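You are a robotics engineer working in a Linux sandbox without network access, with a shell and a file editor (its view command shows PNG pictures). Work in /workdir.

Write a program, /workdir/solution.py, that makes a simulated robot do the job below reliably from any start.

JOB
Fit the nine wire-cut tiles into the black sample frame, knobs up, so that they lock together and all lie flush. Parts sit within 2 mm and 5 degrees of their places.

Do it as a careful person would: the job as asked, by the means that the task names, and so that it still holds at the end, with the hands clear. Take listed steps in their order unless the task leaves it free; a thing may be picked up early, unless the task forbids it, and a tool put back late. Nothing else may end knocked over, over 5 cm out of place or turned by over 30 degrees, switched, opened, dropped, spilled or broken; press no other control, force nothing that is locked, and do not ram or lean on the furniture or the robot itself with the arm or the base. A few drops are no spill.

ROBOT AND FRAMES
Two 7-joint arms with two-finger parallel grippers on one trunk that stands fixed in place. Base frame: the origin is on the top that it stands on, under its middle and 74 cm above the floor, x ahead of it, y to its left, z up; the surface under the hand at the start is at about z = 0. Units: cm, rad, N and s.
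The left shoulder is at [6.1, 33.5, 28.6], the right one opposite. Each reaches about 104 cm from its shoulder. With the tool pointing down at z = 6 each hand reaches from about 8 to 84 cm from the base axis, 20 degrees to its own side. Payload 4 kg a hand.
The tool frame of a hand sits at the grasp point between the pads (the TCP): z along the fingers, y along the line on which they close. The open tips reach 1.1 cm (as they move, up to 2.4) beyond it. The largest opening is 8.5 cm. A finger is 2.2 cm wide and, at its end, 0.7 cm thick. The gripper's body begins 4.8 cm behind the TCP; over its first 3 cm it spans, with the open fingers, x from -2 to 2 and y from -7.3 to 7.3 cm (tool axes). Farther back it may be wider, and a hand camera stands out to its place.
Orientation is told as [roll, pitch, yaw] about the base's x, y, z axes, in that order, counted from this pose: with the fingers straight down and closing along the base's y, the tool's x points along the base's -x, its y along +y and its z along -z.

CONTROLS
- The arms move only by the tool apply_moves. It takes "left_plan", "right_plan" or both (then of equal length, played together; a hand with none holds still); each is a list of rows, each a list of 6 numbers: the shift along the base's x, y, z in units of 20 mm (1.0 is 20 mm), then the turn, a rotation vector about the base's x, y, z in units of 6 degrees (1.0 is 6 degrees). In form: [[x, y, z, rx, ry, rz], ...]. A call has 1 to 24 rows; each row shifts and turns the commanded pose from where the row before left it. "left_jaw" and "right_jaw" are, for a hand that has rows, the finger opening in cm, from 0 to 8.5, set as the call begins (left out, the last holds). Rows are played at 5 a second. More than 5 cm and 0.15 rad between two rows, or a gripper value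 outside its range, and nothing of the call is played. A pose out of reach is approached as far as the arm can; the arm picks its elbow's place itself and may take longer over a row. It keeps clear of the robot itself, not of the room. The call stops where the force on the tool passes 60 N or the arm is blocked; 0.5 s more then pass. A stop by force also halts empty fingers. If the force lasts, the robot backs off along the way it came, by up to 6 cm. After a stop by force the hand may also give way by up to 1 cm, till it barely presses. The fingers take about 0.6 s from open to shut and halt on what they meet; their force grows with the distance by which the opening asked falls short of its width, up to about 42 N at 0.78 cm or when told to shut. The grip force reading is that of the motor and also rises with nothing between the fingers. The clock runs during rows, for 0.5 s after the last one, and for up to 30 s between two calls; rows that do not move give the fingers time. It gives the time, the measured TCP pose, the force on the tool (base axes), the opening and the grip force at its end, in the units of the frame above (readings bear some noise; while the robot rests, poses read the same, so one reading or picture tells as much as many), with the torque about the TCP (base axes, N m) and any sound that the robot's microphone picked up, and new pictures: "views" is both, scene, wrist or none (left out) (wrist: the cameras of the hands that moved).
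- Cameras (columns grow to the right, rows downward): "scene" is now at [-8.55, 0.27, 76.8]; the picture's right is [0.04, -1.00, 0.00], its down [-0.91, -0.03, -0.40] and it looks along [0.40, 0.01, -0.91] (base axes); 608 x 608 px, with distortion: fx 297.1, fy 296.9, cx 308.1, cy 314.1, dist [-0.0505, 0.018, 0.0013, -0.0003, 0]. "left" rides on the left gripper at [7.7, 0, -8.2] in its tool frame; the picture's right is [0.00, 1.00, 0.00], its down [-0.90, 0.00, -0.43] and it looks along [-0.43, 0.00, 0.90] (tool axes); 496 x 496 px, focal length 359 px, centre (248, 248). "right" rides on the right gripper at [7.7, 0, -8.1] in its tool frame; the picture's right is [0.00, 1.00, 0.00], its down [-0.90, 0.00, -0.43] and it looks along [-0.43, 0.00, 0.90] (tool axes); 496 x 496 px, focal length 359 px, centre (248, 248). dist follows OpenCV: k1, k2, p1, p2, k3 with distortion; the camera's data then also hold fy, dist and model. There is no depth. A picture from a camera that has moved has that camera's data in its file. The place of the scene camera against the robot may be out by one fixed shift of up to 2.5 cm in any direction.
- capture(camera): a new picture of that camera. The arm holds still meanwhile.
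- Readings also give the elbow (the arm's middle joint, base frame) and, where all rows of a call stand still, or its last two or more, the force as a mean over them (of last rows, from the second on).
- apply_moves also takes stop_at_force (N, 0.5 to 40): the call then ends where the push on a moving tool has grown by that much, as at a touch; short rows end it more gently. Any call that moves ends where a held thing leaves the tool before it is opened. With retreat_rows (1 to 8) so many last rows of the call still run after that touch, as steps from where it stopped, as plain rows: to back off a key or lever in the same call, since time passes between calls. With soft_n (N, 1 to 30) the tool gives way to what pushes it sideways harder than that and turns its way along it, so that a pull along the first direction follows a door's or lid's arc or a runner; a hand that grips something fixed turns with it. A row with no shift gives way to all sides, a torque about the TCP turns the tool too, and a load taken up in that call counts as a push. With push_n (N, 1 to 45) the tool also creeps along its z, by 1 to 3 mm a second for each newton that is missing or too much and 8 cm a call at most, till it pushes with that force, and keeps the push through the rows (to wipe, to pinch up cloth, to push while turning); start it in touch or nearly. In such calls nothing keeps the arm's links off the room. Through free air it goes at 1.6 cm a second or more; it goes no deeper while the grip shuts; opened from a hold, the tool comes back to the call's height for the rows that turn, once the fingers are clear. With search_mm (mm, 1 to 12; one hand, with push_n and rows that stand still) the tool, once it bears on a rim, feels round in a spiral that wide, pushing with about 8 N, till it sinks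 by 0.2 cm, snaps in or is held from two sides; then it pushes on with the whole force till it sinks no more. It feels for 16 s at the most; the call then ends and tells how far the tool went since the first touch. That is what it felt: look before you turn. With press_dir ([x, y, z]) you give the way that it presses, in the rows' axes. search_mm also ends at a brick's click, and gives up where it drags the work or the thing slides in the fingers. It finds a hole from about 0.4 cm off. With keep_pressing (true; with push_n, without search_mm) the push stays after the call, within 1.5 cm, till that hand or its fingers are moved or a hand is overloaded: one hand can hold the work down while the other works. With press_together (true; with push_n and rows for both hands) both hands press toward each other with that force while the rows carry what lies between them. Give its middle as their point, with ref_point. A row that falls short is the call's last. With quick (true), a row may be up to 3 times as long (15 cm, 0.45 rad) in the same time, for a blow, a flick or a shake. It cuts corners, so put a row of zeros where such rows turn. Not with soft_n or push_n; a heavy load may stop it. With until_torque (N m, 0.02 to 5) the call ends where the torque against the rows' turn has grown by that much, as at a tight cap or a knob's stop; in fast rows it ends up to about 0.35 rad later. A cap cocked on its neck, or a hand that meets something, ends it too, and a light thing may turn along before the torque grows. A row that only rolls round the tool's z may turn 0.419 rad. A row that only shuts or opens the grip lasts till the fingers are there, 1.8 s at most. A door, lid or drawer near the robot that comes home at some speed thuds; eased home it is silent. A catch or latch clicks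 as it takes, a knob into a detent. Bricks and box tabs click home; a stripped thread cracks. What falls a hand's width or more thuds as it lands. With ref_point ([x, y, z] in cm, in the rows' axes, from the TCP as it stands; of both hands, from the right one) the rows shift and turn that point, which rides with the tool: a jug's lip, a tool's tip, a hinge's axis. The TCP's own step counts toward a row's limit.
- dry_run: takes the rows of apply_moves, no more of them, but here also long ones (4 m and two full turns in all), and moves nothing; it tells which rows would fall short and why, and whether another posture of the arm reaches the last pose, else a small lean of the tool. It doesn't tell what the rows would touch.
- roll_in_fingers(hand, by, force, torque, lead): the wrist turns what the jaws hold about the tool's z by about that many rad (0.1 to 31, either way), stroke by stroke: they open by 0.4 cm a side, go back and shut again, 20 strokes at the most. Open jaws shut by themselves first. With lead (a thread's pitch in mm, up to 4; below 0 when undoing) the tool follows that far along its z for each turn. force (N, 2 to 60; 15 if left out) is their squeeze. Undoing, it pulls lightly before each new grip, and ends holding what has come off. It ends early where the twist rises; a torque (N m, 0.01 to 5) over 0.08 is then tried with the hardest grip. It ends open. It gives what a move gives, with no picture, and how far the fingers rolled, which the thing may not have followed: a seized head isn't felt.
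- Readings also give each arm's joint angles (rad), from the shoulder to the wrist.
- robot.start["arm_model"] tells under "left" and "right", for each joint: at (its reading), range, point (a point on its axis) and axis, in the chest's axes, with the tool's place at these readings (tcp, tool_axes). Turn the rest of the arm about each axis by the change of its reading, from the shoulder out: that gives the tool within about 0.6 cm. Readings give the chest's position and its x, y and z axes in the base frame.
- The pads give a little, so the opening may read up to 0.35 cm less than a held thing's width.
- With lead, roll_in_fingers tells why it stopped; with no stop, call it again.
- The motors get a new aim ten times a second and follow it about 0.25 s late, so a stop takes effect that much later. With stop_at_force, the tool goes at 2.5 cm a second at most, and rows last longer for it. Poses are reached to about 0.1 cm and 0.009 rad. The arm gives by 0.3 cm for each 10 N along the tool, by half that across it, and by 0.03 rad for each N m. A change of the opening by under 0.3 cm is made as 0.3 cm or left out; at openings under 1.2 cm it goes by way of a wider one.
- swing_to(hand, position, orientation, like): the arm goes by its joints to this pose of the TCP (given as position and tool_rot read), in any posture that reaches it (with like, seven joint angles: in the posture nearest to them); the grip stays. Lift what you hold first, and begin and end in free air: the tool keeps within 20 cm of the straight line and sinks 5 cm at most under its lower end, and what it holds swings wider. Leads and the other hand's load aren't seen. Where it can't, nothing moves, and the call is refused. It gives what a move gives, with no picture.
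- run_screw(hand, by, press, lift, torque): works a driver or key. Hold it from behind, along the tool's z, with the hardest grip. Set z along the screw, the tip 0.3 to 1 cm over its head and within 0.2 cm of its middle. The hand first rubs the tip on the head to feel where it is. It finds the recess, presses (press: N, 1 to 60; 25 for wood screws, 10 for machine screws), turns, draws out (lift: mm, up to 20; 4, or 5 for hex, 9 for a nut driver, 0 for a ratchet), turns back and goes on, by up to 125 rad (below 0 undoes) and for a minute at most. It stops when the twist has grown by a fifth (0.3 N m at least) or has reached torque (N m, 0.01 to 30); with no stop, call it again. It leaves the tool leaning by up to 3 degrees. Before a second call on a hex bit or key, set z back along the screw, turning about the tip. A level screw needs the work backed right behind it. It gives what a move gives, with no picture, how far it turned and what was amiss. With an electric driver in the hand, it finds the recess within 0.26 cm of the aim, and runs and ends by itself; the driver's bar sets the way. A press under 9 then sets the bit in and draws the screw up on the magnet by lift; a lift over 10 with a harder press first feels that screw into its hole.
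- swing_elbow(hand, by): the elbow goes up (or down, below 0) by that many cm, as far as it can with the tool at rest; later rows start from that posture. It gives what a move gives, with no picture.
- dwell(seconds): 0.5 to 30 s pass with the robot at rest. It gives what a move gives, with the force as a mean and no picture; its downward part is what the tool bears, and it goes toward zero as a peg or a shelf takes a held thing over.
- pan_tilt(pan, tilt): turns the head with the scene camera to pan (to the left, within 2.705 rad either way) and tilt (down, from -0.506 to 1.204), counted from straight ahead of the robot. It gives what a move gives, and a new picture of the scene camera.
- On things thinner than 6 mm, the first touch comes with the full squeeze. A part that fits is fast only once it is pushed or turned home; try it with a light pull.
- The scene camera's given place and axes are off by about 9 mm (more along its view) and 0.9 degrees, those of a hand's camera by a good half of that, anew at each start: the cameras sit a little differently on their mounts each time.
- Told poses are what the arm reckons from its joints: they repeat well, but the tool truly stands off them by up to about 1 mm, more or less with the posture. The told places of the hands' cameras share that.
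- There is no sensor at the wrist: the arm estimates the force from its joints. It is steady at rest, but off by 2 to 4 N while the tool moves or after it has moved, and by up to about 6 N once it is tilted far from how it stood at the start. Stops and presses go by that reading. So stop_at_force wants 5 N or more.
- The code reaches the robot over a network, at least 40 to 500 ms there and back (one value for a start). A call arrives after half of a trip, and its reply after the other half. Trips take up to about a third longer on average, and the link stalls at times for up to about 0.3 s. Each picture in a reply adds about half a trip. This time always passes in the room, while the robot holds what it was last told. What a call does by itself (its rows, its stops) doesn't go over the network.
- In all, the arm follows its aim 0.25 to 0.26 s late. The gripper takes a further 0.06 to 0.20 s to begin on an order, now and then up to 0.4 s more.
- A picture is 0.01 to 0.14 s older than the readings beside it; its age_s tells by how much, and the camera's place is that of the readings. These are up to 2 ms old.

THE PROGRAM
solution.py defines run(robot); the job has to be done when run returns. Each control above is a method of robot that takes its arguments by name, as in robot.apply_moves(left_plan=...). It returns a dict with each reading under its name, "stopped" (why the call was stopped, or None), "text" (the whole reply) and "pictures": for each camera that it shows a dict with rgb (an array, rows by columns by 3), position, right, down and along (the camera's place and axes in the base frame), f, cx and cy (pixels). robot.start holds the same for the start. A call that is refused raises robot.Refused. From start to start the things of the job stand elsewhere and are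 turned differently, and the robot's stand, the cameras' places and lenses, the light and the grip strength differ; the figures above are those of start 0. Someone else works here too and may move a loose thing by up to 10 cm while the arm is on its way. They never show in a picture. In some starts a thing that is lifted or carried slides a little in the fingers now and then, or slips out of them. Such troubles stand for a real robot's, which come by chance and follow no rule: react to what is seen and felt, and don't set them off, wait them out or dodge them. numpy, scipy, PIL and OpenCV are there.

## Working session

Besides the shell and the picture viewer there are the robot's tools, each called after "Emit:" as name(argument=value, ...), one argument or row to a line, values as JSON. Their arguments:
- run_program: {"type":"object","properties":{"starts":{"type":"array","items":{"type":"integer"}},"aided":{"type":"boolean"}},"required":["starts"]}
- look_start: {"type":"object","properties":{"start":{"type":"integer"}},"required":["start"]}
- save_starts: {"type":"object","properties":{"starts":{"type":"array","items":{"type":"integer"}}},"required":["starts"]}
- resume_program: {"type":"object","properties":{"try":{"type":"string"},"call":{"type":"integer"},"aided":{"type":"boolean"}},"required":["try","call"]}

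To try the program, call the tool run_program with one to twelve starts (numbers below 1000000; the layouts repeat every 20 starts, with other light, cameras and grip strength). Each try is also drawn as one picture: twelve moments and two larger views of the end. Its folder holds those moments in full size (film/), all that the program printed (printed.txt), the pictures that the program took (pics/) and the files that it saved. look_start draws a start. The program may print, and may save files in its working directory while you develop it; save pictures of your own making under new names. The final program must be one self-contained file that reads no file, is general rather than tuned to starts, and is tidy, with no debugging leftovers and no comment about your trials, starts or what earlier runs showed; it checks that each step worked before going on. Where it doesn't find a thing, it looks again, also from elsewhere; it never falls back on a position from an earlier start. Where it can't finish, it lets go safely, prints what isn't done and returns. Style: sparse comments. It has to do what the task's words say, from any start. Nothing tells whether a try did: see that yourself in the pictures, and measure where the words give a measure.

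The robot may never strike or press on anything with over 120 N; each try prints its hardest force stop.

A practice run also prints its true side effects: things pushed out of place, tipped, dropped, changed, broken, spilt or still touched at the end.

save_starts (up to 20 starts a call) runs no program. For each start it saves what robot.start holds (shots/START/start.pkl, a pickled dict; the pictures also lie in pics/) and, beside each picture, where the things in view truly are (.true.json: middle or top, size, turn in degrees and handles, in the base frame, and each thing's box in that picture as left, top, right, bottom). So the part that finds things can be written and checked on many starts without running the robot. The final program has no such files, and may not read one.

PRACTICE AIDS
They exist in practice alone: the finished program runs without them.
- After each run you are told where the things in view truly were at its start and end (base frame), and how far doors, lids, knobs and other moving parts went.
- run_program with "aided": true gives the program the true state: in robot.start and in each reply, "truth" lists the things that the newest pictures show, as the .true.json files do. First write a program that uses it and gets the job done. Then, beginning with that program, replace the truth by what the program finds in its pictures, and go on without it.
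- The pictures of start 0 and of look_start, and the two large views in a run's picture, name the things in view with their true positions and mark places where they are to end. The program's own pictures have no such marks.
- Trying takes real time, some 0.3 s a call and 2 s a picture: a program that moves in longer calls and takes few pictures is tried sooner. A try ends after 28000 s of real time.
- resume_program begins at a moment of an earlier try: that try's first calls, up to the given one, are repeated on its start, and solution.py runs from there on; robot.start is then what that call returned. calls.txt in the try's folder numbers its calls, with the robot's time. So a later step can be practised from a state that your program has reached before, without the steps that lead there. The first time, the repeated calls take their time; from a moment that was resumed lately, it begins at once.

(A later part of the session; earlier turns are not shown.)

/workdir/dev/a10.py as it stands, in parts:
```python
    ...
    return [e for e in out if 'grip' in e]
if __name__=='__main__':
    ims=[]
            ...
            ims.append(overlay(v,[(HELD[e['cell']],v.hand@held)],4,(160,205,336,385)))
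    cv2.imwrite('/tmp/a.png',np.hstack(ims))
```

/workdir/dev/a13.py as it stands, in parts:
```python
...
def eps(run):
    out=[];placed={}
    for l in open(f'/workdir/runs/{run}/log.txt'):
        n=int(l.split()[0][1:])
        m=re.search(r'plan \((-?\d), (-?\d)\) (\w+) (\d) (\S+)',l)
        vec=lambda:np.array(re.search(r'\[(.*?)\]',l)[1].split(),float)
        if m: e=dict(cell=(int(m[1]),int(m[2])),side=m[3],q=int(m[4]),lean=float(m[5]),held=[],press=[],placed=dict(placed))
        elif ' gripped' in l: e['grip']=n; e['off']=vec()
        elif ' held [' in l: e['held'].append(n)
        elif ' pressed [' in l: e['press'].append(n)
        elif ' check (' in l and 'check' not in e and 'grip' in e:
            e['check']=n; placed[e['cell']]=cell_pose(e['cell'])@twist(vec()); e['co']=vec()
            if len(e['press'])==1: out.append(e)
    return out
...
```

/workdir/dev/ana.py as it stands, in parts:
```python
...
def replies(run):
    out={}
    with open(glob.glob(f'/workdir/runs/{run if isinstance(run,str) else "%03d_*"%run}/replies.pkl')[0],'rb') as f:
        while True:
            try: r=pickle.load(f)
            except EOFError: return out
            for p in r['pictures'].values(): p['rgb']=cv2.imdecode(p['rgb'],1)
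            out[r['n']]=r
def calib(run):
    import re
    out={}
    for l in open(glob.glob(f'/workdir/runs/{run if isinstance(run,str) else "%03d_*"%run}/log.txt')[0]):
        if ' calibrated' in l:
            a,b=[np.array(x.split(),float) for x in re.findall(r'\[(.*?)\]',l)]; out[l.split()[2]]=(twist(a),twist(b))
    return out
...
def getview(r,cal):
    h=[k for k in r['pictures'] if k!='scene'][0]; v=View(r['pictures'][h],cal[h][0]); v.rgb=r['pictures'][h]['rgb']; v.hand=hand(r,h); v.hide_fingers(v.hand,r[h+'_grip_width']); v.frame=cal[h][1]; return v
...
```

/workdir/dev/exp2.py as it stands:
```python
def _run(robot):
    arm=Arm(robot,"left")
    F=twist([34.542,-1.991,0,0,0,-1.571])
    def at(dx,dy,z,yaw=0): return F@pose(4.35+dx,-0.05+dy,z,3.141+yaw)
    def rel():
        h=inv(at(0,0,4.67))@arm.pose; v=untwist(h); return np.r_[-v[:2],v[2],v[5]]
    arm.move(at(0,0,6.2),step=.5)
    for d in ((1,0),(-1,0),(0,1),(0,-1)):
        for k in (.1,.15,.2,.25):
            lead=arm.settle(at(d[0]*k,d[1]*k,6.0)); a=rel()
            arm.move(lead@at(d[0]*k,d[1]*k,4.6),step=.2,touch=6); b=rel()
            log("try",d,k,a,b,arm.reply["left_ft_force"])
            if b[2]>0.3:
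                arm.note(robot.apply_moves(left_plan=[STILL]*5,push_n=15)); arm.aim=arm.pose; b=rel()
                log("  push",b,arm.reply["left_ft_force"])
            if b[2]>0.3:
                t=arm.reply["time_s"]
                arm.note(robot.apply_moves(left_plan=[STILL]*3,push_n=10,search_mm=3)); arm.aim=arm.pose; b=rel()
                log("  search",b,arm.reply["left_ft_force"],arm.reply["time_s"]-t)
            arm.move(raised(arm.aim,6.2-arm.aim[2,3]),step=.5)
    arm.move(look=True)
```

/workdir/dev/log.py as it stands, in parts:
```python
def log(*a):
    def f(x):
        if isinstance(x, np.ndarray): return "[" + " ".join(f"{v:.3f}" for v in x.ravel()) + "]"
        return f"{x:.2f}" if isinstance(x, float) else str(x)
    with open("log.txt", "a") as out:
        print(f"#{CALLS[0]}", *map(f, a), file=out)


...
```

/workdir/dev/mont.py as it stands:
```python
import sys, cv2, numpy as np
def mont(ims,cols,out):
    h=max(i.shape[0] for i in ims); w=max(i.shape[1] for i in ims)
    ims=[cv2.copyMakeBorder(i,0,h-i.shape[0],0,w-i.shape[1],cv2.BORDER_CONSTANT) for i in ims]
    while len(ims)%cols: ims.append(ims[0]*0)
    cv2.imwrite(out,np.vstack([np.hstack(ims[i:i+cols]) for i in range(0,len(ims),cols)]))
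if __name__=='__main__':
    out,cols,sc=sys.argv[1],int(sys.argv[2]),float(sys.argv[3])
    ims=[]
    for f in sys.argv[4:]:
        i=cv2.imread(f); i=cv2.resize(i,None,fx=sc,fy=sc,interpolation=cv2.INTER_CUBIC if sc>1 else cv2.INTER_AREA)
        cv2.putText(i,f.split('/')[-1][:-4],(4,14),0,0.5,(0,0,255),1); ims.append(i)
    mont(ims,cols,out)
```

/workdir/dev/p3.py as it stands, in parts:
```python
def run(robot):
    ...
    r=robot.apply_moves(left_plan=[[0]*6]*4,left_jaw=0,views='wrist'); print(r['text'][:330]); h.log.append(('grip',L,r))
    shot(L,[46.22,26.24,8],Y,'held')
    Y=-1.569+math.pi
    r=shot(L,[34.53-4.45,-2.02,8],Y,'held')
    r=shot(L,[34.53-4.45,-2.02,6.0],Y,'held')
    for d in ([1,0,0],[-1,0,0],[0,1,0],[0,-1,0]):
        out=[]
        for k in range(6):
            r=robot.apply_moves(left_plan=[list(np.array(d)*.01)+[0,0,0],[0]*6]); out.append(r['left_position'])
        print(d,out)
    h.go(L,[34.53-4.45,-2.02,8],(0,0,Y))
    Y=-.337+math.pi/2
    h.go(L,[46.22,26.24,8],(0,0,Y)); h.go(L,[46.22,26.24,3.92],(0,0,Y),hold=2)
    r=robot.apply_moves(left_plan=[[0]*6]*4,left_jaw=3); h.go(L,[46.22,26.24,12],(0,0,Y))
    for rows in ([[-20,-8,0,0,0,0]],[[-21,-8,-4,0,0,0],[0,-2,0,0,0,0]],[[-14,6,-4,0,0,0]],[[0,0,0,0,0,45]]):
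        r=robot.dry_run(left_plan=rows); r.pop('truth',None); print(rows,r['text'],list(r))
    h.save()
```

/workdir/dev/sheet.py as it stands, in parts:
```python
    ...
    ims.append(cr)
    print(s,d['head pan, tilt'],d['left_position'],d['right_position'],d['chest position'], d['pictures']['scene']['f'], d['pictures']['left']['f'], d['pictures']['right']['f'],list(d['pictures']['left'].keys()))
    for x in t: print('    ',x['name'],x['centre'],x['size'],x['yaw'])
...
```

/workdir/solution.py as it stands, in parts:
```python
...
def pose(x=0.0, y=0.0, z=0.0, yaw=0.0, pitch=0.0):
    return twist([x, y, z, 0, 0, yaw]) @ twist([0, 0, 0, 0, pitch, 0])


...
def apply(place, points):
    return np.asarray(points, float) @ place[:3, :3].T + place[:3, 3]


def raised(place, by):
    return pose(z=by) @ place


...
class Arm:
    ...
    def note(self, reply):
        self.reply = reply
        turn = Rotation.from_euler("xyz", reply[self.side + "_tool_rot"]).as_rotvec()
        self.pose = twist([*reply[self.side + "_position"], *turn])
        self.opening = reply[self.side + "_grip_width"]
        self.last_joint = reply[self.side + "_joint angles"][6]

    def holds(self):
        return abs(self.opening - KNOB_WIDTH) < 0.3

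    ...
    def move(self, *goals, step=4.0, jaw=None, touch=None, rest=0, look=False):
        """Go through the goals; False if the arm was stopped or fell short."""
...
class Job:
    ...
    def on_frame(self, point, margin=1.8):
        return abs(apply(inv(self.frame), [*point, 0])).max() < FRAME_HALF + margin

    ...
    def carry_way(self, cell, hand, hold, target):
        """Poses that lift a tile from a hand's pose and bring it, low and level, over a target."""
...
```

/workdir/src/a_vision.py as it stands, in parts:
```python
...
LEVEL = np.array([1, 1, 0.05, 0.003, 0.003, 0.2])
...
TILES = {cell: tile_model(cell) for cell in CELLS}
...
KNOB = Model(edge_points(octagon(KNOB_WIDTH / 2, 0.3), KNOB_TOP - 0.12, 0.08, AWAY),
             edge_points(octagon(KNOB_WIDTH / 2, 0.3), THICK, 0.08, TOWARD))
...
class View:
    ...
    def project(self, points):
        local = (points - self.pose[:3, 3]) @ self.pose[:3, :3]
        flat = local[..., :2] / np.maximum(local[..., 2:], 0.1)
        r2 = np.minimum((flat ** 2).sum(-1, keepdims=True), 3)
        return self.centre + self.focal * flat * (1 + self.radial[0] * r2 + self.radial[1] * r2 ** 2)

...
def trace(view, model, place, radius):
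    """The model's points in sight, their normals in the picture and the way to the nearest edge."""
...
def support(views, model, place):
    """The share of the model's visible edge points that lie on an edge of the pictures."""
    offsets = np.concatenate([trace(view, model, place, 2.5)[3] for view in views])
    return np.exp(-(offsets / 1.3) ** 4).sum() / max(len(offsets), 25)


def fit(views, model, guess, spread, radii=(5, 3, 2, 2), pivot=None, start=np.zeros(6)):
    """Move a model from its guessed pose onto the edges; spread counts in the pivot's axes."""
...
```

```bash
cd /workdir && cat > dev/stats.py <<'EOF'
import sys,glob,re,numpy as np
np.set_printoptions(precision=3,suppress=True,linewidth=200)
D={}
for pre in sys.argv[1:]:
  for f in glob.glob(f'/workdir/runs/{pre}*/log.txt'):
    for l in open(f):
        w=l.split()
        if w[1] in('peek','gripped','held','frame','settled','down','pressed','check','low'):
            v=np.array(re.search(r'\[(.*?)\]',l)[1].split(),float); t=[float(x) for x in l.split(']')[-1].split()]
            D.setdefault(w[1],[]).append(np.r_[v,t])
        if w[1]=='spot': D.setdefault('spot',[]).append([float(x) for x in w[-2:]])
for k,d in D.items():
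    d=np.array(d); print(k,len(d)); print('  med',np.median(d,0)); print('  p5 ',np.percentile(d,5,0)); print('  p95',np.percentile(d,95,0))
    if k in('check','gripped','held','frame'): print('  min',d.min(0)[6:])
s=np.array(D['spot']); print(np.histogram(s[:,0],[0,.5,.7,.8,.85,.9,.95,1.01])[0], np.histogram(s[s[:,0]>.9,1],[-1,.01,.02,.03,.04,.06,1])[0])
EOF
python3 dev/stats.py 011
```

```text
low 36
  med [ 0.002  0.001 -0.067 -0.003  0.     0.     0.86 ]
  p5  [-0.069 -0.094 -0.14  -0.013 -0.006 -0.003  0.73 ]
  p95 [0.076 0.126 0.002 0.005 0.007 0.006 0.97 ]
spot 110
  med [1.  0.1]
  p5  [0.54 0.01]
  p95 [1.    0.145]
peek 61
  med [ 0.016 -0.006 -0.016  0.     0.    -0.001  0.99   0.13 ]
  p5  [-0.154 -0.129 -0.088 -0.001 -0.002 -0.01   0.95   0.09 ]
  p95 [0.127 0.167 0.027 0.002 0.002 0.009 1.    0.16 ]
gripped 59
  med [ 0.001  0.003  0.007  0.001  0.    -0.001  0.94 ]
  p5  [-0.06  -0.067 -0.062 -0.006 -0.005 -0.009  0.859]
  p95 [0.083 0.088 0.076 0.006 0.005 0.007 0.98 ]
  min [0.85]
held 64
  med [-0.005  0.001  0.014  0.     0.001 -0.001  0.92 ]
  p5  [-0.059 -0.035 -0.025 -0.002 -0.004 -0.008  0.86 ]
  p95 [0.041 0.036 0.155 0.002 0.016 0.003 0.95 ]
  min [0.8]
frame 226
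  med [-0.003 -0.007 -0.001  0.     0.     0.001  0.89 ]
  p5  [-0.086 -0.112 -0.025 -0.003 -0.004 -0.008  0.75 ]
  p95 [0.071 0.059 0.028 0.004 0.004 0.01  0.98 ]
  min [0.64]
settled 64
  med [ 0.027  0.     1.448  0.    -0.001  0.   ]
  p5  [-0.026 -0.051  1.376 -0.005 -0.005 -0.005]
  p95 [0.256 0.037 1.505 0.003 0.006 0.005]
down 64
  med [ 0.009 -0.005 -0.003  0.     0.     0.   ]
  p5  [-0.05  -0.058 -0.072 -0.005 -0.005 -0.006]
  p95 [0.158 0.05  1.072 0.004 0.005 0.005]
pressed 54
  med [-0.007 -0.003 -0.033  0.     0.     0.   ]
  p5  [-0.07  -0.066 -0.085 -0.004 -0.005 -0.007]
  p95 [0.069 0.061 0.05  0.004 0.006 0.004]
check 162
  med [-0.007  0.016  0.     0.     0.    -0.001  1.     0.99 ]
  p5  [-0.062 -0.036 -0.001 -0.001 -0.001 -0.008  0.882  0.9  ]
  p95 [0.059 0.091 0.001 0.001 0.001 0.007 1.    1.   ]
  min [0.71 0.72]
[ 4 10  5  2  0  3 86] [ 1  1  1  1  4 80]
```

```bash
cd /workdir && for r in runs/011*; do echo == $r; awk '/ plan /{p=$0} / gripped /{g=$0} / held \[/{h=$0; split($0,a,/[\[\] ]+/); big=(a[3]^2+a[5]^2>0.008)} / frame /{f=$0} / settled /{s=$0} / down /{split($0,a,/[\[\] ]+/); if(big||a[5]>0.3){print p; print "   ",h; print "   ",s; print "   ",$0}}' $r/log.txt | sed 's/-0\.000/0/g; s/0\.000/0/g; s/0\./\./g' | cut -c1-90; done; sed -n '/^#7[0-9] /p;/^#8[0-9] /p' runs/011_start17/log.txt | cut -c1-120
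```

```text
== runs/011_start14
#51 plan (1, 1) right 3 0 True .73 -.70
    #57 held [-.044 .015 .156 0 .005 .001] .94
    #62 settled [.051 .001 1.455 .001 0 .005]
    #63 down [-.019 .010 .076 .001 0 .005] [-.1, 2.8, -.7]
#108 plan (1, 0) right 0 0 True 2.12 .80
    #115 held [.023 -.017 .037 -.002 .001 -.002] .85
    #116 settled [-.001 .014 1.444 .001 -.002 -.004]
    #117 down [-.072 -.056 1.074 .001 -.002 -.004] [.2, 1.4, .4]
#140 plan (0, 1) right 1 0 True .63 2.37
    #146 held [-.073 -.013 .150 -.002 -.004 -.008] .92
    #151 settled [.041 .009 1.457 -.003 .001 -.001]
    #152 down [.047 .004 .027 -.005 .001 -.001] [-.6, .9, 2.7]
== runs/011_start17
#81 plan (0, 0) left 2 0 True 1.45 -.58
    #87 held [-.025 .053 .160 0 .001 .002] .92
    #89 settled [.041 .027 1.479 0 -.005 -.003]
    #90 down [-.050 -.058 .090 -.003 -.002 -.003] [.5, .0, 2.2]
#153 plan (1, 0) left 1 -.17 True -.35 -1.99
    #160 held [-.005 -.005 -.003 .002 0 0] .92
    #164 settled [.256 .040 1.439 -.003 -.003 .004]
    #165 down [.169 .030 1.058 -.003 -.003 .004] [.3, 1.7, -.8]
#178 plan (0, 1) right 3 -.17 True .24 -.75
    #184 held [-.006 .017 .014 0 0 -.003] .92
    #188 settled [.214 -.016 1.441 0 .004 -.003]
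    #189 down [.173 -.045 1.083 0 .004 -.003] [-.2, 1.9, -2.7]
== runs/011_start19
#48 plan (0, 0) right 3 0 True 1.71 -1.00
    #54 held [-.007 .016 .169 .002 .020 -.003] .83
    #55 settled [.046 -.010 1.424 -.001 .002 .002]
    #56 down [.095 -.032 .062 .001 .004 .001] [-1.6, .9, 3.1]
#88 plan (1, 0) right 1 0 True -1.84 2.20
    #95 held [-.055 .027 -.513 .001 .017 -.003] .93
    #98 settled [.044 .032 1.445 0 0 .003]
    #99 down [0 .035 -.024 0 0 .005] [.5, .0, 1.0]
#145 plan (-1, -1) right 3 0 True 2.37 -1.13
    #152 held [.018 .011 .092 .008 .032 -.008] .90
    #157 settled [.084 .025 1.489 .002 .006 -.004]
    #158 down [.001 -.004 .040 .004 .007 -.004] [-.4, .7, -.2]
== runs/011_start2
#62 plan (1, 1) right 2 0 True .39 -.94
    #68 held [-.013 .034 .015 0 .002 -.001] .93
    #69 settled [.028 .007 1.466 -.005 0 0]
    #70 down [.066 .005 .896 -.005 0 0] [.1, -.7, -5.7]
#62 plan (1, 1) right 2 0 True .39 -.94
    #71 held [-.013 -.022 .012 0 .002 0] .92
    #72 settled [.028 .025 1.484 .003 .003 -.001]
    #73 down [.064 -.017 .893 .003 .003 -.001] [1.0, -.2, -1.9]
#118 plan (0, 0) right 3 0 True -1.39 .61
    #125 held [-.028 -.002 -.419 .002 .013 -.014] .89
    #127 settled [.039 .002 1.507 .004 -.004 -.002]
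    #128 down [.030 .041 .107 .004 -.004 -.002] [.3, .3, -2.1]
#132 plan (0, -1) right 3 0 True 1.77 .67
    #139 held [0 .012 .018 .001 .003 -.002] .88
    #144 settled [.056 -.052 1.453 .002 .004 -.005]
    #145 down [-.015 -.032 1.053 .002 .002 -.005] [-1.5, -.6, -.8]
#171 plan (-1, 0) left 1 0 True 2.00 -.63
    #177 held [-.008 -.046 -.352 -.002 -.006 .005] .88
    #178 settled [-.013 -.011 1.481 .003 -.005 0]
    #179 down [.042 -.037 .071 .001 -.001 0] [.6, .4, 1.5]
#183 plan (1, 0) left 1 -.35 True -.07 -.64
    #189 held [.025 -.009 -.010 .002 .001 .001] .91
    #191 settled [.433 -.026 1.431 0 -.001 -.002]
    #192 down [.337 -.042 1.030 0 -.002 -.001] [1.2, -.6, -3.2]
== runs/011_start7
#80 plan (0, -1) left 3 0 True 1.87 1.20
    #87 held [-.092 -.029 .192 -.013 .020 -.006] .93
    #92 settled [.032 -.032 1.504 .002 .003 .008]
    #93 down [-.022 -.051 .105 0 .003 .008] [-2.2, .3, 1.7]
#110 plan (-1, 0) left 2 0 True -.63 -.53
    #116 held [-.031 -.011 .006 .001 .003 .001] .94
    #118 settled [.018 -.011 1.418 -.005 .002 .002]
    #119 down [-.034 -.011 1.078 -.005 .002 .001] [-1.9, .8, -2.0]
#126 plan (-1, 1) left 3 0 True 2.09 .94
    #133 held [.002 -.013 .007 -.001 .001 -.001] .95
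    #137 settled [-.002 .027 1.469 .001 .002 .006]
    #138 down [.018 .047 1.039 .001 .003 .006] [-2.4, .2, -1.3]
#126 plan (-1, 1) left 3 0 True 2.09 .94
    #139 held [-.009 -.008 -.003 -.001 -.004 -.002] .89
    #143 settled [.025 -.015 1.375 0 -.001 .004]
    #144 down [-.013 .015 .975 0 -.001 -.004] [-.8, -.8, -1.0]
#165 plan (0, 0) right 0 0 True 1.06 .53
    #171 held [-.068 .020 .145 0 0 .003] .88
    #172 settled [.004 .027 1.480 .003 0 .002]
    #173 down [-.028 .056 1.150 .004 0 .002] [-.2, -1.5, -2.3]
#191 plan (1, 1) right 0 -.17 True -2.75 .61
    #199 held [.005 .013 -.007 -.001 -.001 -.002] .87
    #201 settled [.234 .021 1.376 -.001 .002 .003]
    #202 down [.210 -.001 .863 -.001 .002 .003] [-1.1, -1.6, -3.2]
== runs/011_start8
#47 plan (0, 0) left 0 0 True -.65 .87
    #53 held [-.006 .015 .138 .001 -.006 0] .90
    #55 settled [.004 -.025 1.478 .002 .006 .001]
    #56 down [-.012 .086 -.002 .002 .004 .001] [-2.1, -1.3, -.3]
#70 pressed [-0.038 -0.038 -0.029 -0.001 -0.004 -0.001] [-3.0, 1.8, 11.7]
#72 frame [0.066 -0.021 0.004 0.000 -0.001 -0.003] 0.82
#72 check (-1, 0) [0.079 0.079 0.001 0.000 0.001 -0.001] 0.94 1.00
#73 plan (0, 1) left 2 0 True 1.02 -0.66
#74 peek (0, 1) (1, 1) [-0.045 0.024 -0.004 0.000 0.000 -3.109] 0.08 0.01
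#80 locate (0, 1) 0 None
#81 plan (0, 0) left 2 0 True 1.45 -0.58
#82 peek (0, 0) (0, 0) [-0.152 -0.010 -0.077 0.000 -0.002 -0.007] 0.99 0.12
#85 gripped 1.39 [0.112 0.045 0.090 0.001 -0.005 0.001] 0.90
#87 held [-0.025 0.053 0.160 -0.000 0.001 0.002] 0.92
#87 frame [-0.003 0.018 -0.011 -0.002 0.001 0.006] 0.75
#89 settled [0.041 0.027 1.479 0.000 -0.005 -0.003]
```

```bash
cd /workdir && cp solution.py dev/good_011.py && cat > dev/inject.py <<'EOF'
_rng=[None]; _count=Counter()
def _carry(self, cell, target):
    arm=self.arm
    if _rng[0] is None: _rng[0]=np.random.default_rng(int(abs(self.frame[0,3]*1e4+self.frame[1,3]*1e3)))
    way=self.carry_way(cell, arm.aim, inv(self.held), target)
    if _count[cell]>=1 or not self.on_frame(target[:2,3]):
        return arm.move(*way, step=2.5) and arm.holds()
    _count[cell]+=1
    rows=arm.rows(way,2.5,0.14)
    at=arm.aim[:3,3]+2*np.cumsum(np.array(rows)[:,:3],0)
    r=np.abs(apply(inv(self.frame),at)[:,:2]).max(1)
    k=int(np.argmax(r<_rng[0].uniform(8,12.5)))
    if _rng[0].random()<0.25: k=len(rows)-2
    k=max(3,min(k-1,len(rows)-2))
    for i in range(0,k,24): self.robot.apply_moves(**{arm.side+"_plan":rows[:k][i:i+24]})
    arm.note(self.robot.apply_moves(**{arm.side+"_plan":rows[k:k+2],arm.side+"_jaw":2.2}))
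    arm.aim=arm.pose
    log("INJECT",cell,apply(inv(self.frame),arm.pose[:3,3]))
    arm.move(raised(arm.aim,2)); arm.move(jaw=0,rest=3); arm.move(raised(arm.aim,-1))
    return False
Job.carry=_carry
EOF
cat dev/inject.py >> solution.py
```

```text
(no output)
```

Emit:
run_program(
  starts=[4,5,9,10],
)

```text
start 4: the program ran to its end; ended at 640 s after 360 calls; force stops 0; side effects: none; picture: runs/012_start4/film.png
truly, at the start (base frame, cm): steel tile middle [51.9, 6.5, 1.4], turned 128.0 degrees; brass tile middle [38.4, 19.4, 1.4], turned -137.0 degrees; steel tile middle [22.9, -14.7, 1.4], turned 29.0 degrees; brass tile middle [20.3, 24.0, 1.4], turned 46.0 degrees; copper tile middle [13.5, -22.9, 1.4], turned 116.0 degrees; brass tile middle [13.8, 2.7, 1.4], turned -57.0 degrees; steel tile middle [33.5, -19.3, 1.4], turned -166.0 degrees; brass tile middle [35.5, 32.9, 1.4], turned 114.0 degrees; steel tile middle [33.5, -10.6, 1.4], turned -36.0 degrees
truly, at the end (base frame, cm): steel tile middle [29.7, 7.1, 2.2], turned -90.0 degrees; brass tile middle [38.6, 18.0, 1.4], turned 70.0 degrees; steel tile middle [38.5, 7.8, 2.2], turned -90.0 degrees; brass tile middle [30.5, 3.1, 2.2], turned -90.0 degrees; copper tile middle [34.5, 3.1, 2.2], turned -90.0 degrees; brass tile middle [38.5, 3.3, 2.2], turned -91.0 degrees; steel tile middle [28.3, -10.6, 1.6], turned 61.0 degrees; brass tile middle [34.8, -1.8, 2.2], turned -90.0 degrees; steel tile middle [39.2, -1.0, 2.2], turned -90.0 degrees
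Not done (a tile was not found standing knob up); cells without their tile: [(-1, 0), (1, -1)]

start 5: the program ran to its end; ended at 1013 s after 490 calls; force stops 0; side effects: none; picture: runs/012_start5/film.png
truly, at the start (base frame, cm): steel tile middle [52.7, -10.3, 1.4], turned 124.0 degrees; brass tile middle [21.1, 9.3, 1.4], turned 120.0 degrees; steel tile middle [17.8, -10.3, 1.4], turned 157.0 degrees; brass tile middle [47.4, 25.3, 1.4], turned -63.0 degrees; copper tile middle [45.2, -25.2, 1.4], turned 106.0 degrees; brass tile middle [52.0, 4.2, 1.4], turned 76.0 degrees; steel tile middle [30.0, -35.9, 1.4], turned 20.0 degrees; brass tile middle [30.9, 12.6, 1.4], turned 23.0 degrees; steel tile middle [43.3, 11.7, 1.4], turned -28.0 degrees
truly, at the end (base frame, cm): steel tile middle [29.7, -3.0, 2.2], turned -89.0 degrees; brass tile middle [34.1, -2.6, 2.2], turned -90.0 degrees; steel tile middle [38.5, -2.2, 2.2], turned -90.0 degrees; brass tile middle [30.4, -7.0, 2.2], turned -90.0 degrees; copper tile middle [34.5, -6.9, 2.2], turned -90.0 degrees; brass tile middle [51.3, -3.0, 1.2], turned 164.0 degrees; steel tile middle [30.5, -11.0, 2.2], turned -90.0 degrees; brass tile middle [34.8, -11.8, 2.2], turned -90.0 degrees; steel tile middle [39.3, -11.0, 2.2], turned -90.0 degrees; wire carton middle [63.0, 40.0, 2.3], turned -96.0 degrees
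Not done (a tile was not found standing knob up); cells without their tile: [(0, 1), (1, -1)]

start 9: the program ran to its end; ended at 713 s after 352 calls; force stops 0; side effects: none; picture: runs/012_start9/film.png
truly, at the start (base frame, cm): steel tile middle [52.7, -34.3, 1.4], turned -19.0 degrees; brass tile middle [44.6, 20.6, 1.4], turned 148.0 degrees; steel tile middle [22.4, -32.8, 1.4], turned -86.0 degrees; brass tile middle [17.6, -3.8, 1.4], turned 13.0 degrees; copper tile middle [32.7, -28.2, 1.4], turned 157.0 degrees; brass tile middle [26.0, 16.2, 1.4], turned -165.0 degrees; steel tile middle [56.2, -2.7, 1.4], turned 65.0 degrees; brass tile middle [51.4, 8.4, 1.4], turned 125.0 degrees; steel tile middle [34.0, 36.0, 1.4], turned 34.0 degrees; wire carton middle [63.0, 45.0, 2.3], turned -96.0 degrees
truly, at the end (base frame, cm): steel tile middle [29.7, 2.0, 2.2], turned -90.0 degrees; brass tile middle [34.2, 2.4, 2.2], turned -90.0 degrees; steel tile middle [38.6, 2.8, 2.2], turned -90.0 degrees; brass tile middle [30.5, -2.0, 2.2], turned -90.0 degrees; copper tile middle [34.5, -1.9, 2.2], turned -90.0 degrees; brass tile middle [38.6, -1.6, 2.2], turned -90.0 degrees; steel tile middle [30.6, -6.0, 2.2], turned -90.0 degrees; brass tile middle [34.9, -6.8, 2.2], turned -90.0 degrees; steel tile middle [39.3, -6.0, 2.2], turned -90.0 degrees
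All nine tiles lie flush in the frame.

start 10: the program ran to its end; ended at 1583 s after 690 calls; force stops 1, the hardest at 60 N; side effects: none; picture: runs/012_start10/film.png
truly, at the start (base frame, cm): steel tile middle [44.0, -43.5, 1.4], turned 55.0 degrees; brass tile middle [17.4, -6.3, 1.4], turned -130.0 degrees; steel tile middle [52.6, -11.9, 1.4], turned 170.0 degrees; brass tile middle [35.1, 26.8, 1.4], turned -176.0 degrees; copper tile middle [35.2, -29.6, 1.4], turned -34.0 degrees; brass tile middle [32.2, 14.9, 1.4], turned -4.0 degrees; steel tile middle [17.1, -32.7, 1.4], turned -65.0 degrees; brass tile middle [43.8, 25.1, 1.4], turned -45.0 degrees; steel tile middle [58.6, 8.1, 1.4], turned -112.0 degrees
truly, at the end (base frame, cm): steel tile middle [29.7, -2.9, 2.2], turned -90.0 degrees; brass tile middle [34.2, -2.6, 2.2], turned -90.0 degrees; steel tile middle [48.3, -3.8, 1.6], turned -104.0 degrees; brass tile middle [30.5, -7.0, 2.2], turned -90.0 degrees; copper tile middle [34.5, -6.9, 2.2], turned -90.0 degrees; brass tile middle [38.5, -6.6, 2.2], turned -90.0 degrees; steel tile middle [26.8, -22.5, 1.2], turned 75.0 degrees; brass tile middle [34.9, -11.8, 2.2], turned -90.0 degrees; steel tile middle [39.3, -11.0, 2.2], turned -90.0 degrees; wire carton middle [63.0, 40.0, 2.3], turned -96.0 degrees
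Not done (a tile was not found standing knob up); cells without their tile: [(-1, 1), (1, -1)]
```

```bash
cd /workdir && cp dev/good_011.py solution.py; for r in runs/012*; do echo == $r; grep -E "INJECT|locate|failed|left the|False|passed|blocked" $r/log.txt | cut -c1-110 | head -24; done
```

```text
== runs/012_start10
#54 INJECT (0, 1) [-1.729 5.510 8.110]
#66 locate (0, 1) 0.92 [41.860 -2.057 1.997 0.011]
#91 INJECT (-1, 0) [-7.423 -7.278 8.190]
#103 locate (-1, 0) 0.98 [24.511 1.135 1.347 0.472]
#114 INJECT (0, 0) [11.504 0.413 8.200]
#151 INJECT (-1, 1) [-4.026 7.297 8.000]
#163 locate (-1, 1) 0.52 [39.797 -6.989 0.822 0.528]
#170 INJECT (1, 1) [5.257 7.679 8.180]
#208 INJECT (0, -1) [-5.565 -7.572 8.170]
#220 locate (0, -1) 0.90 [26.021 0.892 2.032 0.008]
#243 locate (1, -1) 0.81 [38.912 -11.507 0.712 0.032]
#252 locate (1, -1) 0.84 [38.894 -7.031 0.947 0.014]
#260 locate (1, -1) 0.81 [34.445 -6.954 0.895 0.052]
#268 locate (1, -1) 0.85 [30.115 -7.010 0.804 0.025]
#276 locate (1, -1) 0 None
#284 INJECT (-1, -1) [-8.110 -2.843 8.170]
#327 INJECT (1, 0) [7.500 12.082 8.250]
#431 INJECT (1, -1) [5.457 -4.613 8.320]
#443 locate (1, -1) 0 None
#518 locate (1, -1) 0 None
#609    ! apply_moves stops so far: 1, the hardest at 60 N | stopped in row 4 (left hand): the force on the to
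#611 locate (1, -1) 0 None
== runs/012_start4
#52 INJECT (-1, 0) [-6.333 0.593 8.240]
#64 locate (-1, 0) 0 None
#71 INJECT (-1, 1) [-6.273 3.863 8.020]
#83 locate (-1, 1) 0.97 [36.049 13.274 1.086 0.447]
#106 INJECT (0, 1) [8.526 -9.228 7.990]
#121 INJECT (1, 1) [8.822 3.154 8.190]
#136 INJECT (-1, -1) [-8.082 11.992 8.070]
#180 INJECT (0, 0) [9.207 -9.274 8.030]
#207 INJECT (1, -1) [5.979 -4.673 8.160]
#219 locate (1, -1) 0.32 [38.859 -3.412 2.368 0.189]
#244 INJECT (1, 0) [-10.740 -9.904 8.270]
#284 INJECT (0, -1) [-0.013 -9.329 8.250]
#296 locate (0, -1) 0.90 [23.252 3.442 1.083 0.499]
== runs/012_start5
#61 INJECT (0, 0) [10.841 6.415 8.190]
#92 INJECT (1, 1) [2.658 8.207 8.240]
#107 INJECT (1, 0) [6.080 -1.657 8.130]
#119 locate (1, 0) 0.99 [29.882 -11.274 1.576 0.300]
#139 INJECT (0, 1) [-6.139 8.851 8.180]
#151 locate (0, 1) 0.47 [34.664 -9.460 3.174 0.661]
#158 INJECT (-1, 1) [-9.693 -10.266 8.140]
#173 INJECT (-1, 0) [-8.250 -1.621 8.190]
#185 locate (-1, 0) 0.98 [32.160 2.840 1.270 0.520]
#206 INJECT (-1, -1) [-8.100 11.268 8.150]
#218 locate (-1, -1) 0.78 [49.314 -1.706 2.261 1.028]
#238 locate (1, -1) 0.84 [22.290 1.052 -0.016 0.007]
#246 locate (1, -1) 0.81 [22.256 1.042 0.003 0.016]
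#269 INJECT (0, -1) [-1.693 -5.147 7.990]
#281 locate (0, -1) 0.94 [29.025 -1.680 1.931 0.008]
#305 locate (1, -1) 0 None
#388 INJECT (1, -1) [8.743 -6.177 8.350]
== runs/012_start9
#55 INJECT (0, 0) [8.681 -0.722 8.020]
#67 locate (0, 0) 0.96 [34.082 -12.825 0.957 0.374]
#74 INJECT (0, -1) [-0.082 -8.926 8.030]
#88    ! apply_moves stopped in row 4 (left hand): the held thing left the tool
#89 INJECT (-1, 0) [-19.800 8.953 8.300]
#103    ! apply_moves stopped in row 5 (left hand): the held thing left the tool
#104 INJECT (1, 0) [-7.045 15.002 8.090]
#120 INJECT (1, -1) [7.869 -6.198 8.150]
#135 INJECT (0, 1) [-8.334 5.517 8.020]
#165    ! apply_moves stopped in row 4 (left hand): the held thing left the tool
#193 INJECT (1, 1) [5.498 8.431 8.190]
#252    ! apply_moves stopped in row 7 (left hand): the held thing left the tool
#254 INJECT (-1, 1) [23.988 -11.493 8.320]
#323 INJECT (-1, -1) [9.705 -9.826 8.240]
```

View /workdir/runs/012_start10/film.png

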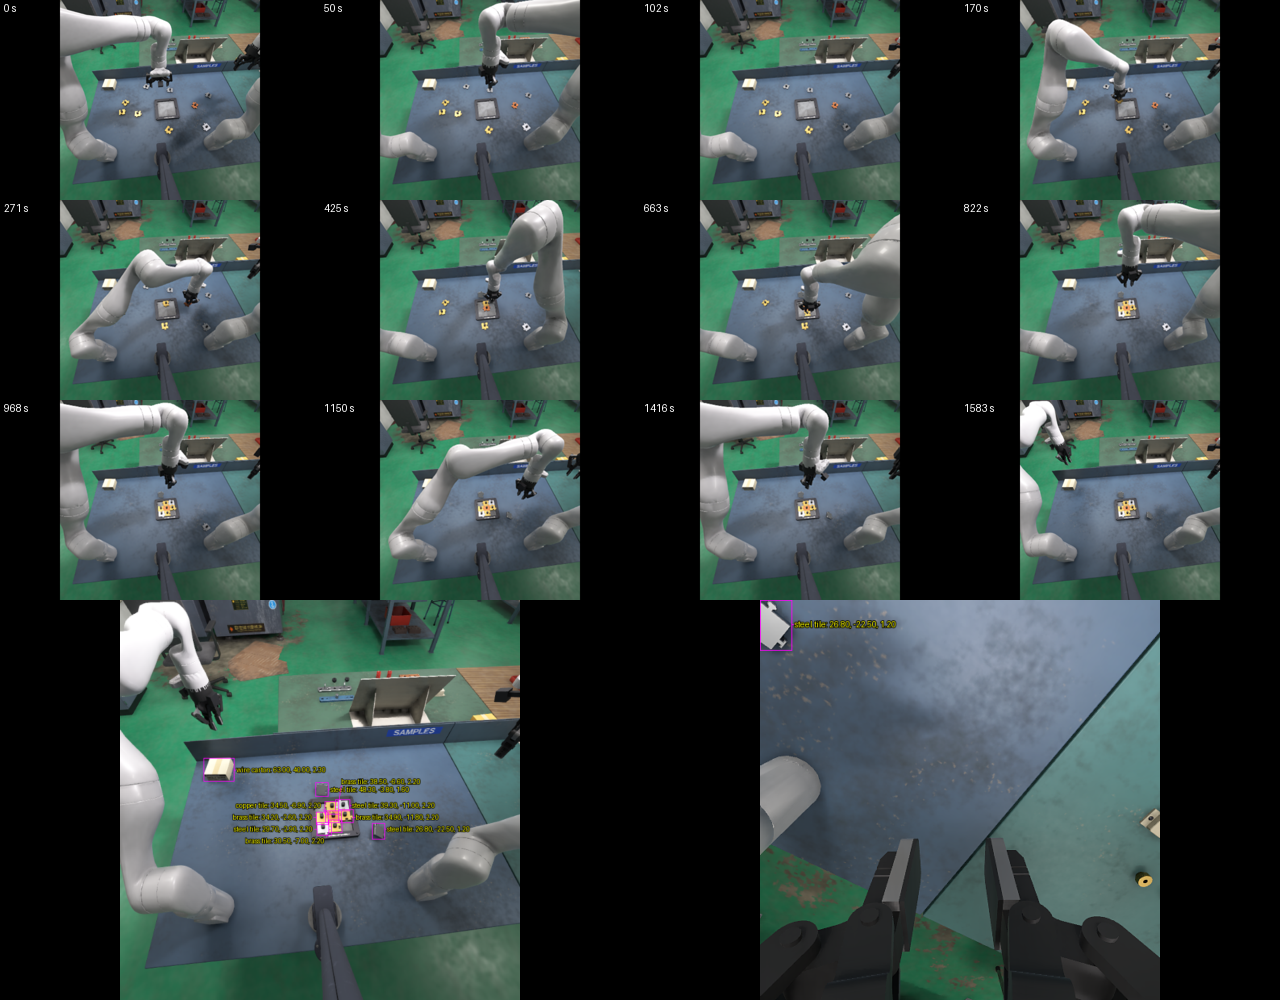

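```bash
cd /workdir && sed -n '/^#23[0-9] /p;/^#24[0-5] /p' runs/012_start10/log.txt | cut -c1-130; echo; sed -n '/^#60[3-9] /p;/^#61[0-1] /p' runs/012_start10/log.txt | cut -c1-330; echo; sed -n '/^#2[23][0-9] /p' runs/012_start5/log.txt | cut -c1-130 | tail; cd dev; python3 - <<'EOF'
from ana import *
np.set_printoptions(precision=2,suppress=True,linewidth=200)
R=replies('012_start10')
for n in range(598,612):
    if n in R:
        r=R[n]; print(n,r['left_position'],r['left_tool_rot'],r['left_ft_force'],r['left_elbow'],len(r['kw'].get('left_plan',[])),r['right_position'])
EOF
```

```text
#231 settled [-0.003 -0.043 1.456 0.000 0.004 -0.002]
#232 down [0.028 -0.028 -0.004 0.000 0.005 -0.002] [-0.5, -0.2, 1.5]
#233 pressed [0.018 -0.028 -0.014 0.000 0.005 -0.002] [-1.7, -1.7, 11.8]
#235 frame [-0.033 0.005 0.012 -0.002 -0.002 0.004] 0.81
#235 check (0, -1) [0.008 -0.012 0.000 -0.000 -0.000 0.008] 0.97 1.00
#236 plan (1, -1) right 0 0 True 0.71 0.84
#237 peek (1, -1) (0, -1) [-0.036 -0.190 0.019 -0.000 0.001 3.139] 0.35 0.01
#239 spot (1, -1) [22.631 -4.034] 1.38 0.87 0.10
#243 locate (1, -1) 0.81 [38.912 -11.507 0.712 0.032]
#244 plan (1, -1) right 3 0 True -2.17 -0.73

#603 miss [0.088 -0.073 0.367 0.008 -0.001 -0.003]
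#603 peek (1, -1) (1, 1) [0.206 0.036 0.002 0.000 -0.000 -1.578] 0.27 0.01
#605 miss [-0.067 0.180 -0.380 -0.004 -0.000 0.001]
#607 miss [0.046 0.518 1.150 0.022 0.004 -0.002]
#609    ! apply_moves stops so far: 1, the hardest at 60 N | stopped in row 4 (left hand): the force on the tool passed its limit at 60 N (the readings are from after the stop)
#611    ! apply_moves stops so far: 1, the hardest at 60 N
#611 miss [0.233 -0.387 0.650 -0.000 0.003 0.000]
#611 locate (1, -1) 0 None

#226 settled [0.006 -0.015 1.472 -0.002 0.004 0.001]
#227 down [-0.037 -0.050 0.002 -0.002 0.002 0.001] [0.1, -0.3, 2.0]
#228 pressed [-0.037 -0.050 0.002 -0.002 0.002 0.001] [-2.1, -1.4, 12.0]
#230 frame [0.075 -0.065 -0.005 0.001 0.001 -0.001] 0.78
#230 check (1, 1) [-0.038 0.078 0.001 -0.001 -0.000 0.004] 0.96 0.96
#231 plan (1, -1) right 3 0 True -0.70 -0.74
#232 peek (1, -1) (0, 1) [-0.019 -0.241 0.002 -0.000 0.000 -0.099] 0.07 0.00
#234 spot (-1, 1) [22.224 1.031] 170.04 1.00 0.12
#238 locate (1, -1) 0.84 [22.290 1.052 -0.016 0.007]
#239 plan (1, -1) right 0 0 True 0.27 0.83
602 [74.84, 19.66, 20.92] [0.005, 0.172, 1.848] [-2.3, 2.0, 0.7] [43.41, 32.9, 48.0] 24 [30.23, -49.43, 38.04]
603 [76.05, 18.86, 9.67] [0.007, 0.169, 1.585] [3.1, 0.8, 4.3] [45.9, 32.21, 42.0] 7 [30.22, -49.43, 38.04]
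605 [72.49, 20.31, 19.62] [-0.004, 0.0, 1.572] [0.6, 2.1, 1.4] [42.5, 30.2, 49.3] 8 [30.22, -49.43, 38.04]
607 [69.3, 17.73, 14.15] [0.022, 0.004, -2.096] [1.9, -1.0, 14.8] [39.2, 25.4, 53.29] 24 [30.21, -49.44, 38.05]
609 [68.84, 17.95, 13.28] [0.003, -0.005, -2.259] [-4.2, 1.0, -0.4] [39.6, 25.9, 52.91] 23 [30.23, -49.43, 38.04]
611 [69.89, 17.61, 13.65] [0.0, 0.003, 1.571] [-2.9, 2.9, 5.0] [41.92, 30.81, 50.4] 22 [30.22, -49.44, 38.04]
```

```bash
cd /workdir; grep -nE "spot \(1, -1\)|plan \(1, -1\)" runs/012_start10/log.txt | cut -c1-100 | head -30; echo; grep -E "spot \(1, -1\)|plan \(1, -1\)" runs/012_start5/log.txt | cut -c1-100 | head -12
```

```text
15:#38 spot (1, -1) [16.820 -33.277] -65.09 1.00 0.08
26:#47 spot (1, -1) [32.695 15.917] 87.01 0.65 0.02
72:#125 spot (1, -1) [16.903 -33.367] -64.93 1.00 0.09
135:#216 spot (1, -1) [47.028 -3.637] -103.29 0.91 0.06
151:#236 plan (1, -1) right 0 0 True 0.71 0.84
153:#239 spot (1, -1) [22.631 -4.034] 1.38 0.87 0.10
155:#244 plan (1, -1) right 3 0 True -2.17 -0.73
162:#253 plan (1, -1) right 2 0 True -0.69 -2.31
169:#261 plan (1, -1) right 1 0 True -0.70 2.41
175:#269 plan (1, -1) right 0 0 True -0.80 0.84
229:#355 spot (1, -1) [16.830 -33.113] -65.00 1.00 0.12
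230:#357 spot (1, -1) [16.855 -33.271] -65.08 1.00 0.10
232:#361 spot (1, -1) [47.419 -3.628] 166.44 0.81 0.03
234:#365 spot (1, -1) [-9.340 -7.668] 91.03 0.84 0.05
240:#382 spot (1, -1) [45.916 -8.745] -179.43 0.59 0.04
241:#388 spot (1, -1) [59.081 39.514] -95.29 1.00 0.04
242:#390 spot (1, -1) [17.005 -33.240] -64.77 1.00 0.13
243:#390 spot (1, -1) [18.876 -37.175] 115.22 0.54 0.04
244:#394 spot (1, -1) [0.091 0.478] 160.57 0.56 0.02
245:#394 spot (1, -1) [1.714 5.913] 0.67 0.66 0.09
246:#396 spot (1, -1) [16.861 -33.263] -64.61 1.00 0.13
247:#401 spot (1, -1) [16.836 -33.345] -65.18 0.99 0.10
249:#411 spot (1, -1) [16.773 -33.274] -64.89 1.00 0.10
253:#416 spot (1, -1) [16.837 -33.098] -65.08 1.00 0.12
258:#425 plan (1, -1) right 3 -0.55 True 0.15 -0.48
269:#459 spot (1, -1) [45.366 -4.900] -89.91 0.68 0.02
274:#473 spot (1, -1) [26.573 -20.703] -5.17 0.52 0.03
277:#492 spot (1, -1) [75.967 17.381] -89.05 0.94 0.11
279:#496 spot (1, -1) [75.979 31.513] -88.83 0.78 0.05
280:#496 spot (1, -1) [76.158 21.306] -179.26 0.47 0.05

#42 spot (1, -1) [46.681 24.593] -152.40 0.77 0.02
#42 spot (1, -1) [72.373 14.743] 179.91 0.49 0.01
#53 spot (1, -1) [30.514 -36.083] 20.15 1.00 0.12
#69 spot (1, -1) [30.544 -36.193] 20.22 1.00 0.05
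#115 spot (1, -1) [21.055 8.452] -59.75 0.95 0.09
#147 spot (1, -1) [18.685 -10.140] -124.36 0.53 0.00
#147 spot (1, -1) [49.965 -8.244] -113.83 0.36 0.03
#181 spot (1, -1) [50.668 -1.587] -118.36 0.69 0.06
#214 spot (1, -1) [51.478 -2.738] 159.66 0.47 0.00
#231 plan (1, -1) right 3 0 True -0.70 -0.74
#239 plan (1, -1) right 0 0 True 0.27 0.83
#298 plan (1, -1) right 1 0 True 1.82 2.40
```

```bash
cd /workdir/dev && cat > a14.py <<'EOF'
from ana import *
import re
rows=[]
for run in sys.argv[1:]:
    R=replies(run); cal=calib(run)
    for l in open(f'/workdir/runs/{run}/log.txt'):
        m=re.search(r'#(\d+) spot \((-?\d), (-?\d)\) \[(\S+) (\S+)\] (\S+) (\S+) (\S+)',l)
        if m and float(m[7])>0.85:
            v=getview(R[int(m[1])],cal); c=(int(m[2]),int(m[3])); p=pose(float(m[4]),float(m[5]),0,math.radians(float(m[6])))
            p=fit([v],TILES[c],p,LEVEL,(3,2,2))
            n=len(trace(v,TILES[c],p,2)[0]); full=len(TILES[c].edges)/2
            rows.append((n/full,support([v],KNOB,p),len(trace(v,KNOB,p,2)[0]),float(m[7]),float(m[8]),l.strip()[:50]))
rows.sort()
for r in rows[:14]: print('%.2f knob %.2f (%d) %.2f %.2f'%r[:5],r[5])
print(len(rows),np.percentile([r[0] for r in rows],[10,25,50,90]))
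rows.sort(key=lambda r:r[1])
for r in rows[:12]: print('%.2f knob %.2f (%d) %.2f %.2f'%r[:5],r[5])
print([len(m.edges)//2 for m in TILES.values()])
EOF
python3 a14.py 012_start10 012_start5 011_start7 011_start8 011_start17
```

```text
0.24 knob 0.00 (0) 0.87 0.00 #485 spot (-1, 0) [51.433 -3.572] -100.45 0.87 0.0
0.27 knob 0.00 (0) 0.96 0.02 #485 spot (-1, 0) [75.703 34.768] -0.13 0.96 0.02
0.28 knob 0.00 (0) 0.92 0.04 #41 spot (0, 1) [21.061 14.703] 7.03 0.92 0.04
0.30 knob 0.00 (18) 1.00 0.04 #388 spot (1, -1) [59.081 39.514] -95.29 1.00 0.04
0.30 knob 0.00 (22) 0.94 0.07 #466 spot (1, -1) [79.750 12.593] -179.99 0.94 0.0
0.31 knob 0.00 (0) 0.94 0.00 #687 spot (-1, 1) [63.620 38.667] 174.92 0.94 0.00
0.31 knob 0.00 (0) 0.89 0.02 #561 spot (0, 1) [63.380 46.855] 84.36 0.89 0.02
0.32 knob 0.00 (0) 0.90 0.00 #470 spot (1, 1) [51.522 -3.600] 81.35 0.90 0.00
0.32 knob 0.00 (0) 0.97 0.06 #372 spot (1, -1) [77.360 12.076] 179.99 0.97 0.06
0.33 knob 0.00 (5) 0.96 0.02 #37 spot (1, -1) [52.564 -14.317] -84.36 0.96 0.02
0.33 knob 0.00 (6) 0.91 0.06 #216 spot (1, -1) [47.028 -3.637] -103.29 0.91 0.0
0.36 knob 0.00 (16) 0.89 0.03 #487 spot (1, -1) [63.979 38.710] 84.14 0.89 0.03
0.37 knob 0.39 (10) 0.87 0.10 #239 spot (1, -1) [22.631 -4.034] 1.38 0.87 0.10
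0.38 knob 0.00 (11) 0.95 0.09 #115 spot (1, -1) [21.055 8.452] -59.75 0.95 0.09
127 [0.37777778 0.87426901 0.99415205 1.01799298]
0.24 knob 0.00 (0) 0.87 0.00 #485 spot (-1, 0) [51.433 -3.572] -100.45 0.87 0.0
0.27 knob 0.00 (0) 0.96 0.02 #485 spot (-1, 0) [75.703 34.768] -0.13 0.96 0.02
0.28 knob 0.00 (0) 0.92 0.04 #41 spot (0, 1) [21.061 14.703] 7.03 0.92 0.04
0.30 knob 0.00 (18) 1.00 0.04 #388 spot (1, -1) [59.081 39.514] -95.29 1.00 0.04
0.30 knob 0.00 (22) 0.94 0.07 #466 spot (1, -1) [79.750 12.593] -179.99 0.94 0.0
0.31 knob 0.00 (0) 0.94 0.00 #687 spot (-1, 1) [63.620 38.667] 174.92 0.94 0.00
0.31 knob 0.00 (0) 0.89 0.02 #561 spot (0, 1) [63.380 46.855] 84.36 0.89 0.02
0.32 knob 0.00 (0) 0.90 0.00 #470 spot (1, 1) [51.522 -3.600] 81.35 0.90 0.00
0.32 knob 0.00 (0) 0.97 0.06 #372 spot (1, -1) [77.360 12.076] 179.99 0.97 0.06
0.33 knob 0.00 (5) 0.96 0.02 #37 spot (1, -1) [52.564 -14.317] -84.36 0.96 0.02
0.33 knob 0.00 (6) 0.91 0.06 #216 spot (1, -1) [47.028 -3.637] -103.29 0.91 0.0
0.36 knob 0.00 (16) 0.89 0.03 #487 spot (1, -1) [63.979 38.710] 84.14 0.89 0.03
[184, 184, 177, 187, 188, 179, 171, 193, 174]
```

```bash
cd /workdir/dev && cat > a15.py <<'EOF'
from ana import *
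CASES=[('012_start4',64,(-1,0),(38.6,18.0)),('012_start4',219,(1,-1),(28.3,-10.6)),('012_start5',151,(0,1),(51.3,-3.0)),('012_start10',163,(-1,1),(48.3,-3.8)),('012_start10',443,(1,-1),(26.8,-22.5))]
def case(run,n):
    R=replies(run); cal=calib(run)
    ns=[k for k in range(n-8,n+1) if k in R and R[k]['pictures']][-3:]
    return [getview(R[k],cal) for k in ns]
if __name__=='__main__':
    rows=[]
    for run,n,c,at in CASES:
        col=[]
        for v in case(run,n):
            im=v.rgb[...,::-1].copy(); p=v.project(np.array([*at,1.4]))
            cv2.circle(im,tuple(np.int32(p)),60,(0,0,255),1); col.append(cv2.resize(im,(372,372),interpolation=cv2.INTER_AREA))
        rows.append(np.vstack(col))
    cv2.imwrite('/tmp/a.png',np.hstack(rows))
EOF
python3 a15.py
```

```text
(no output)
```

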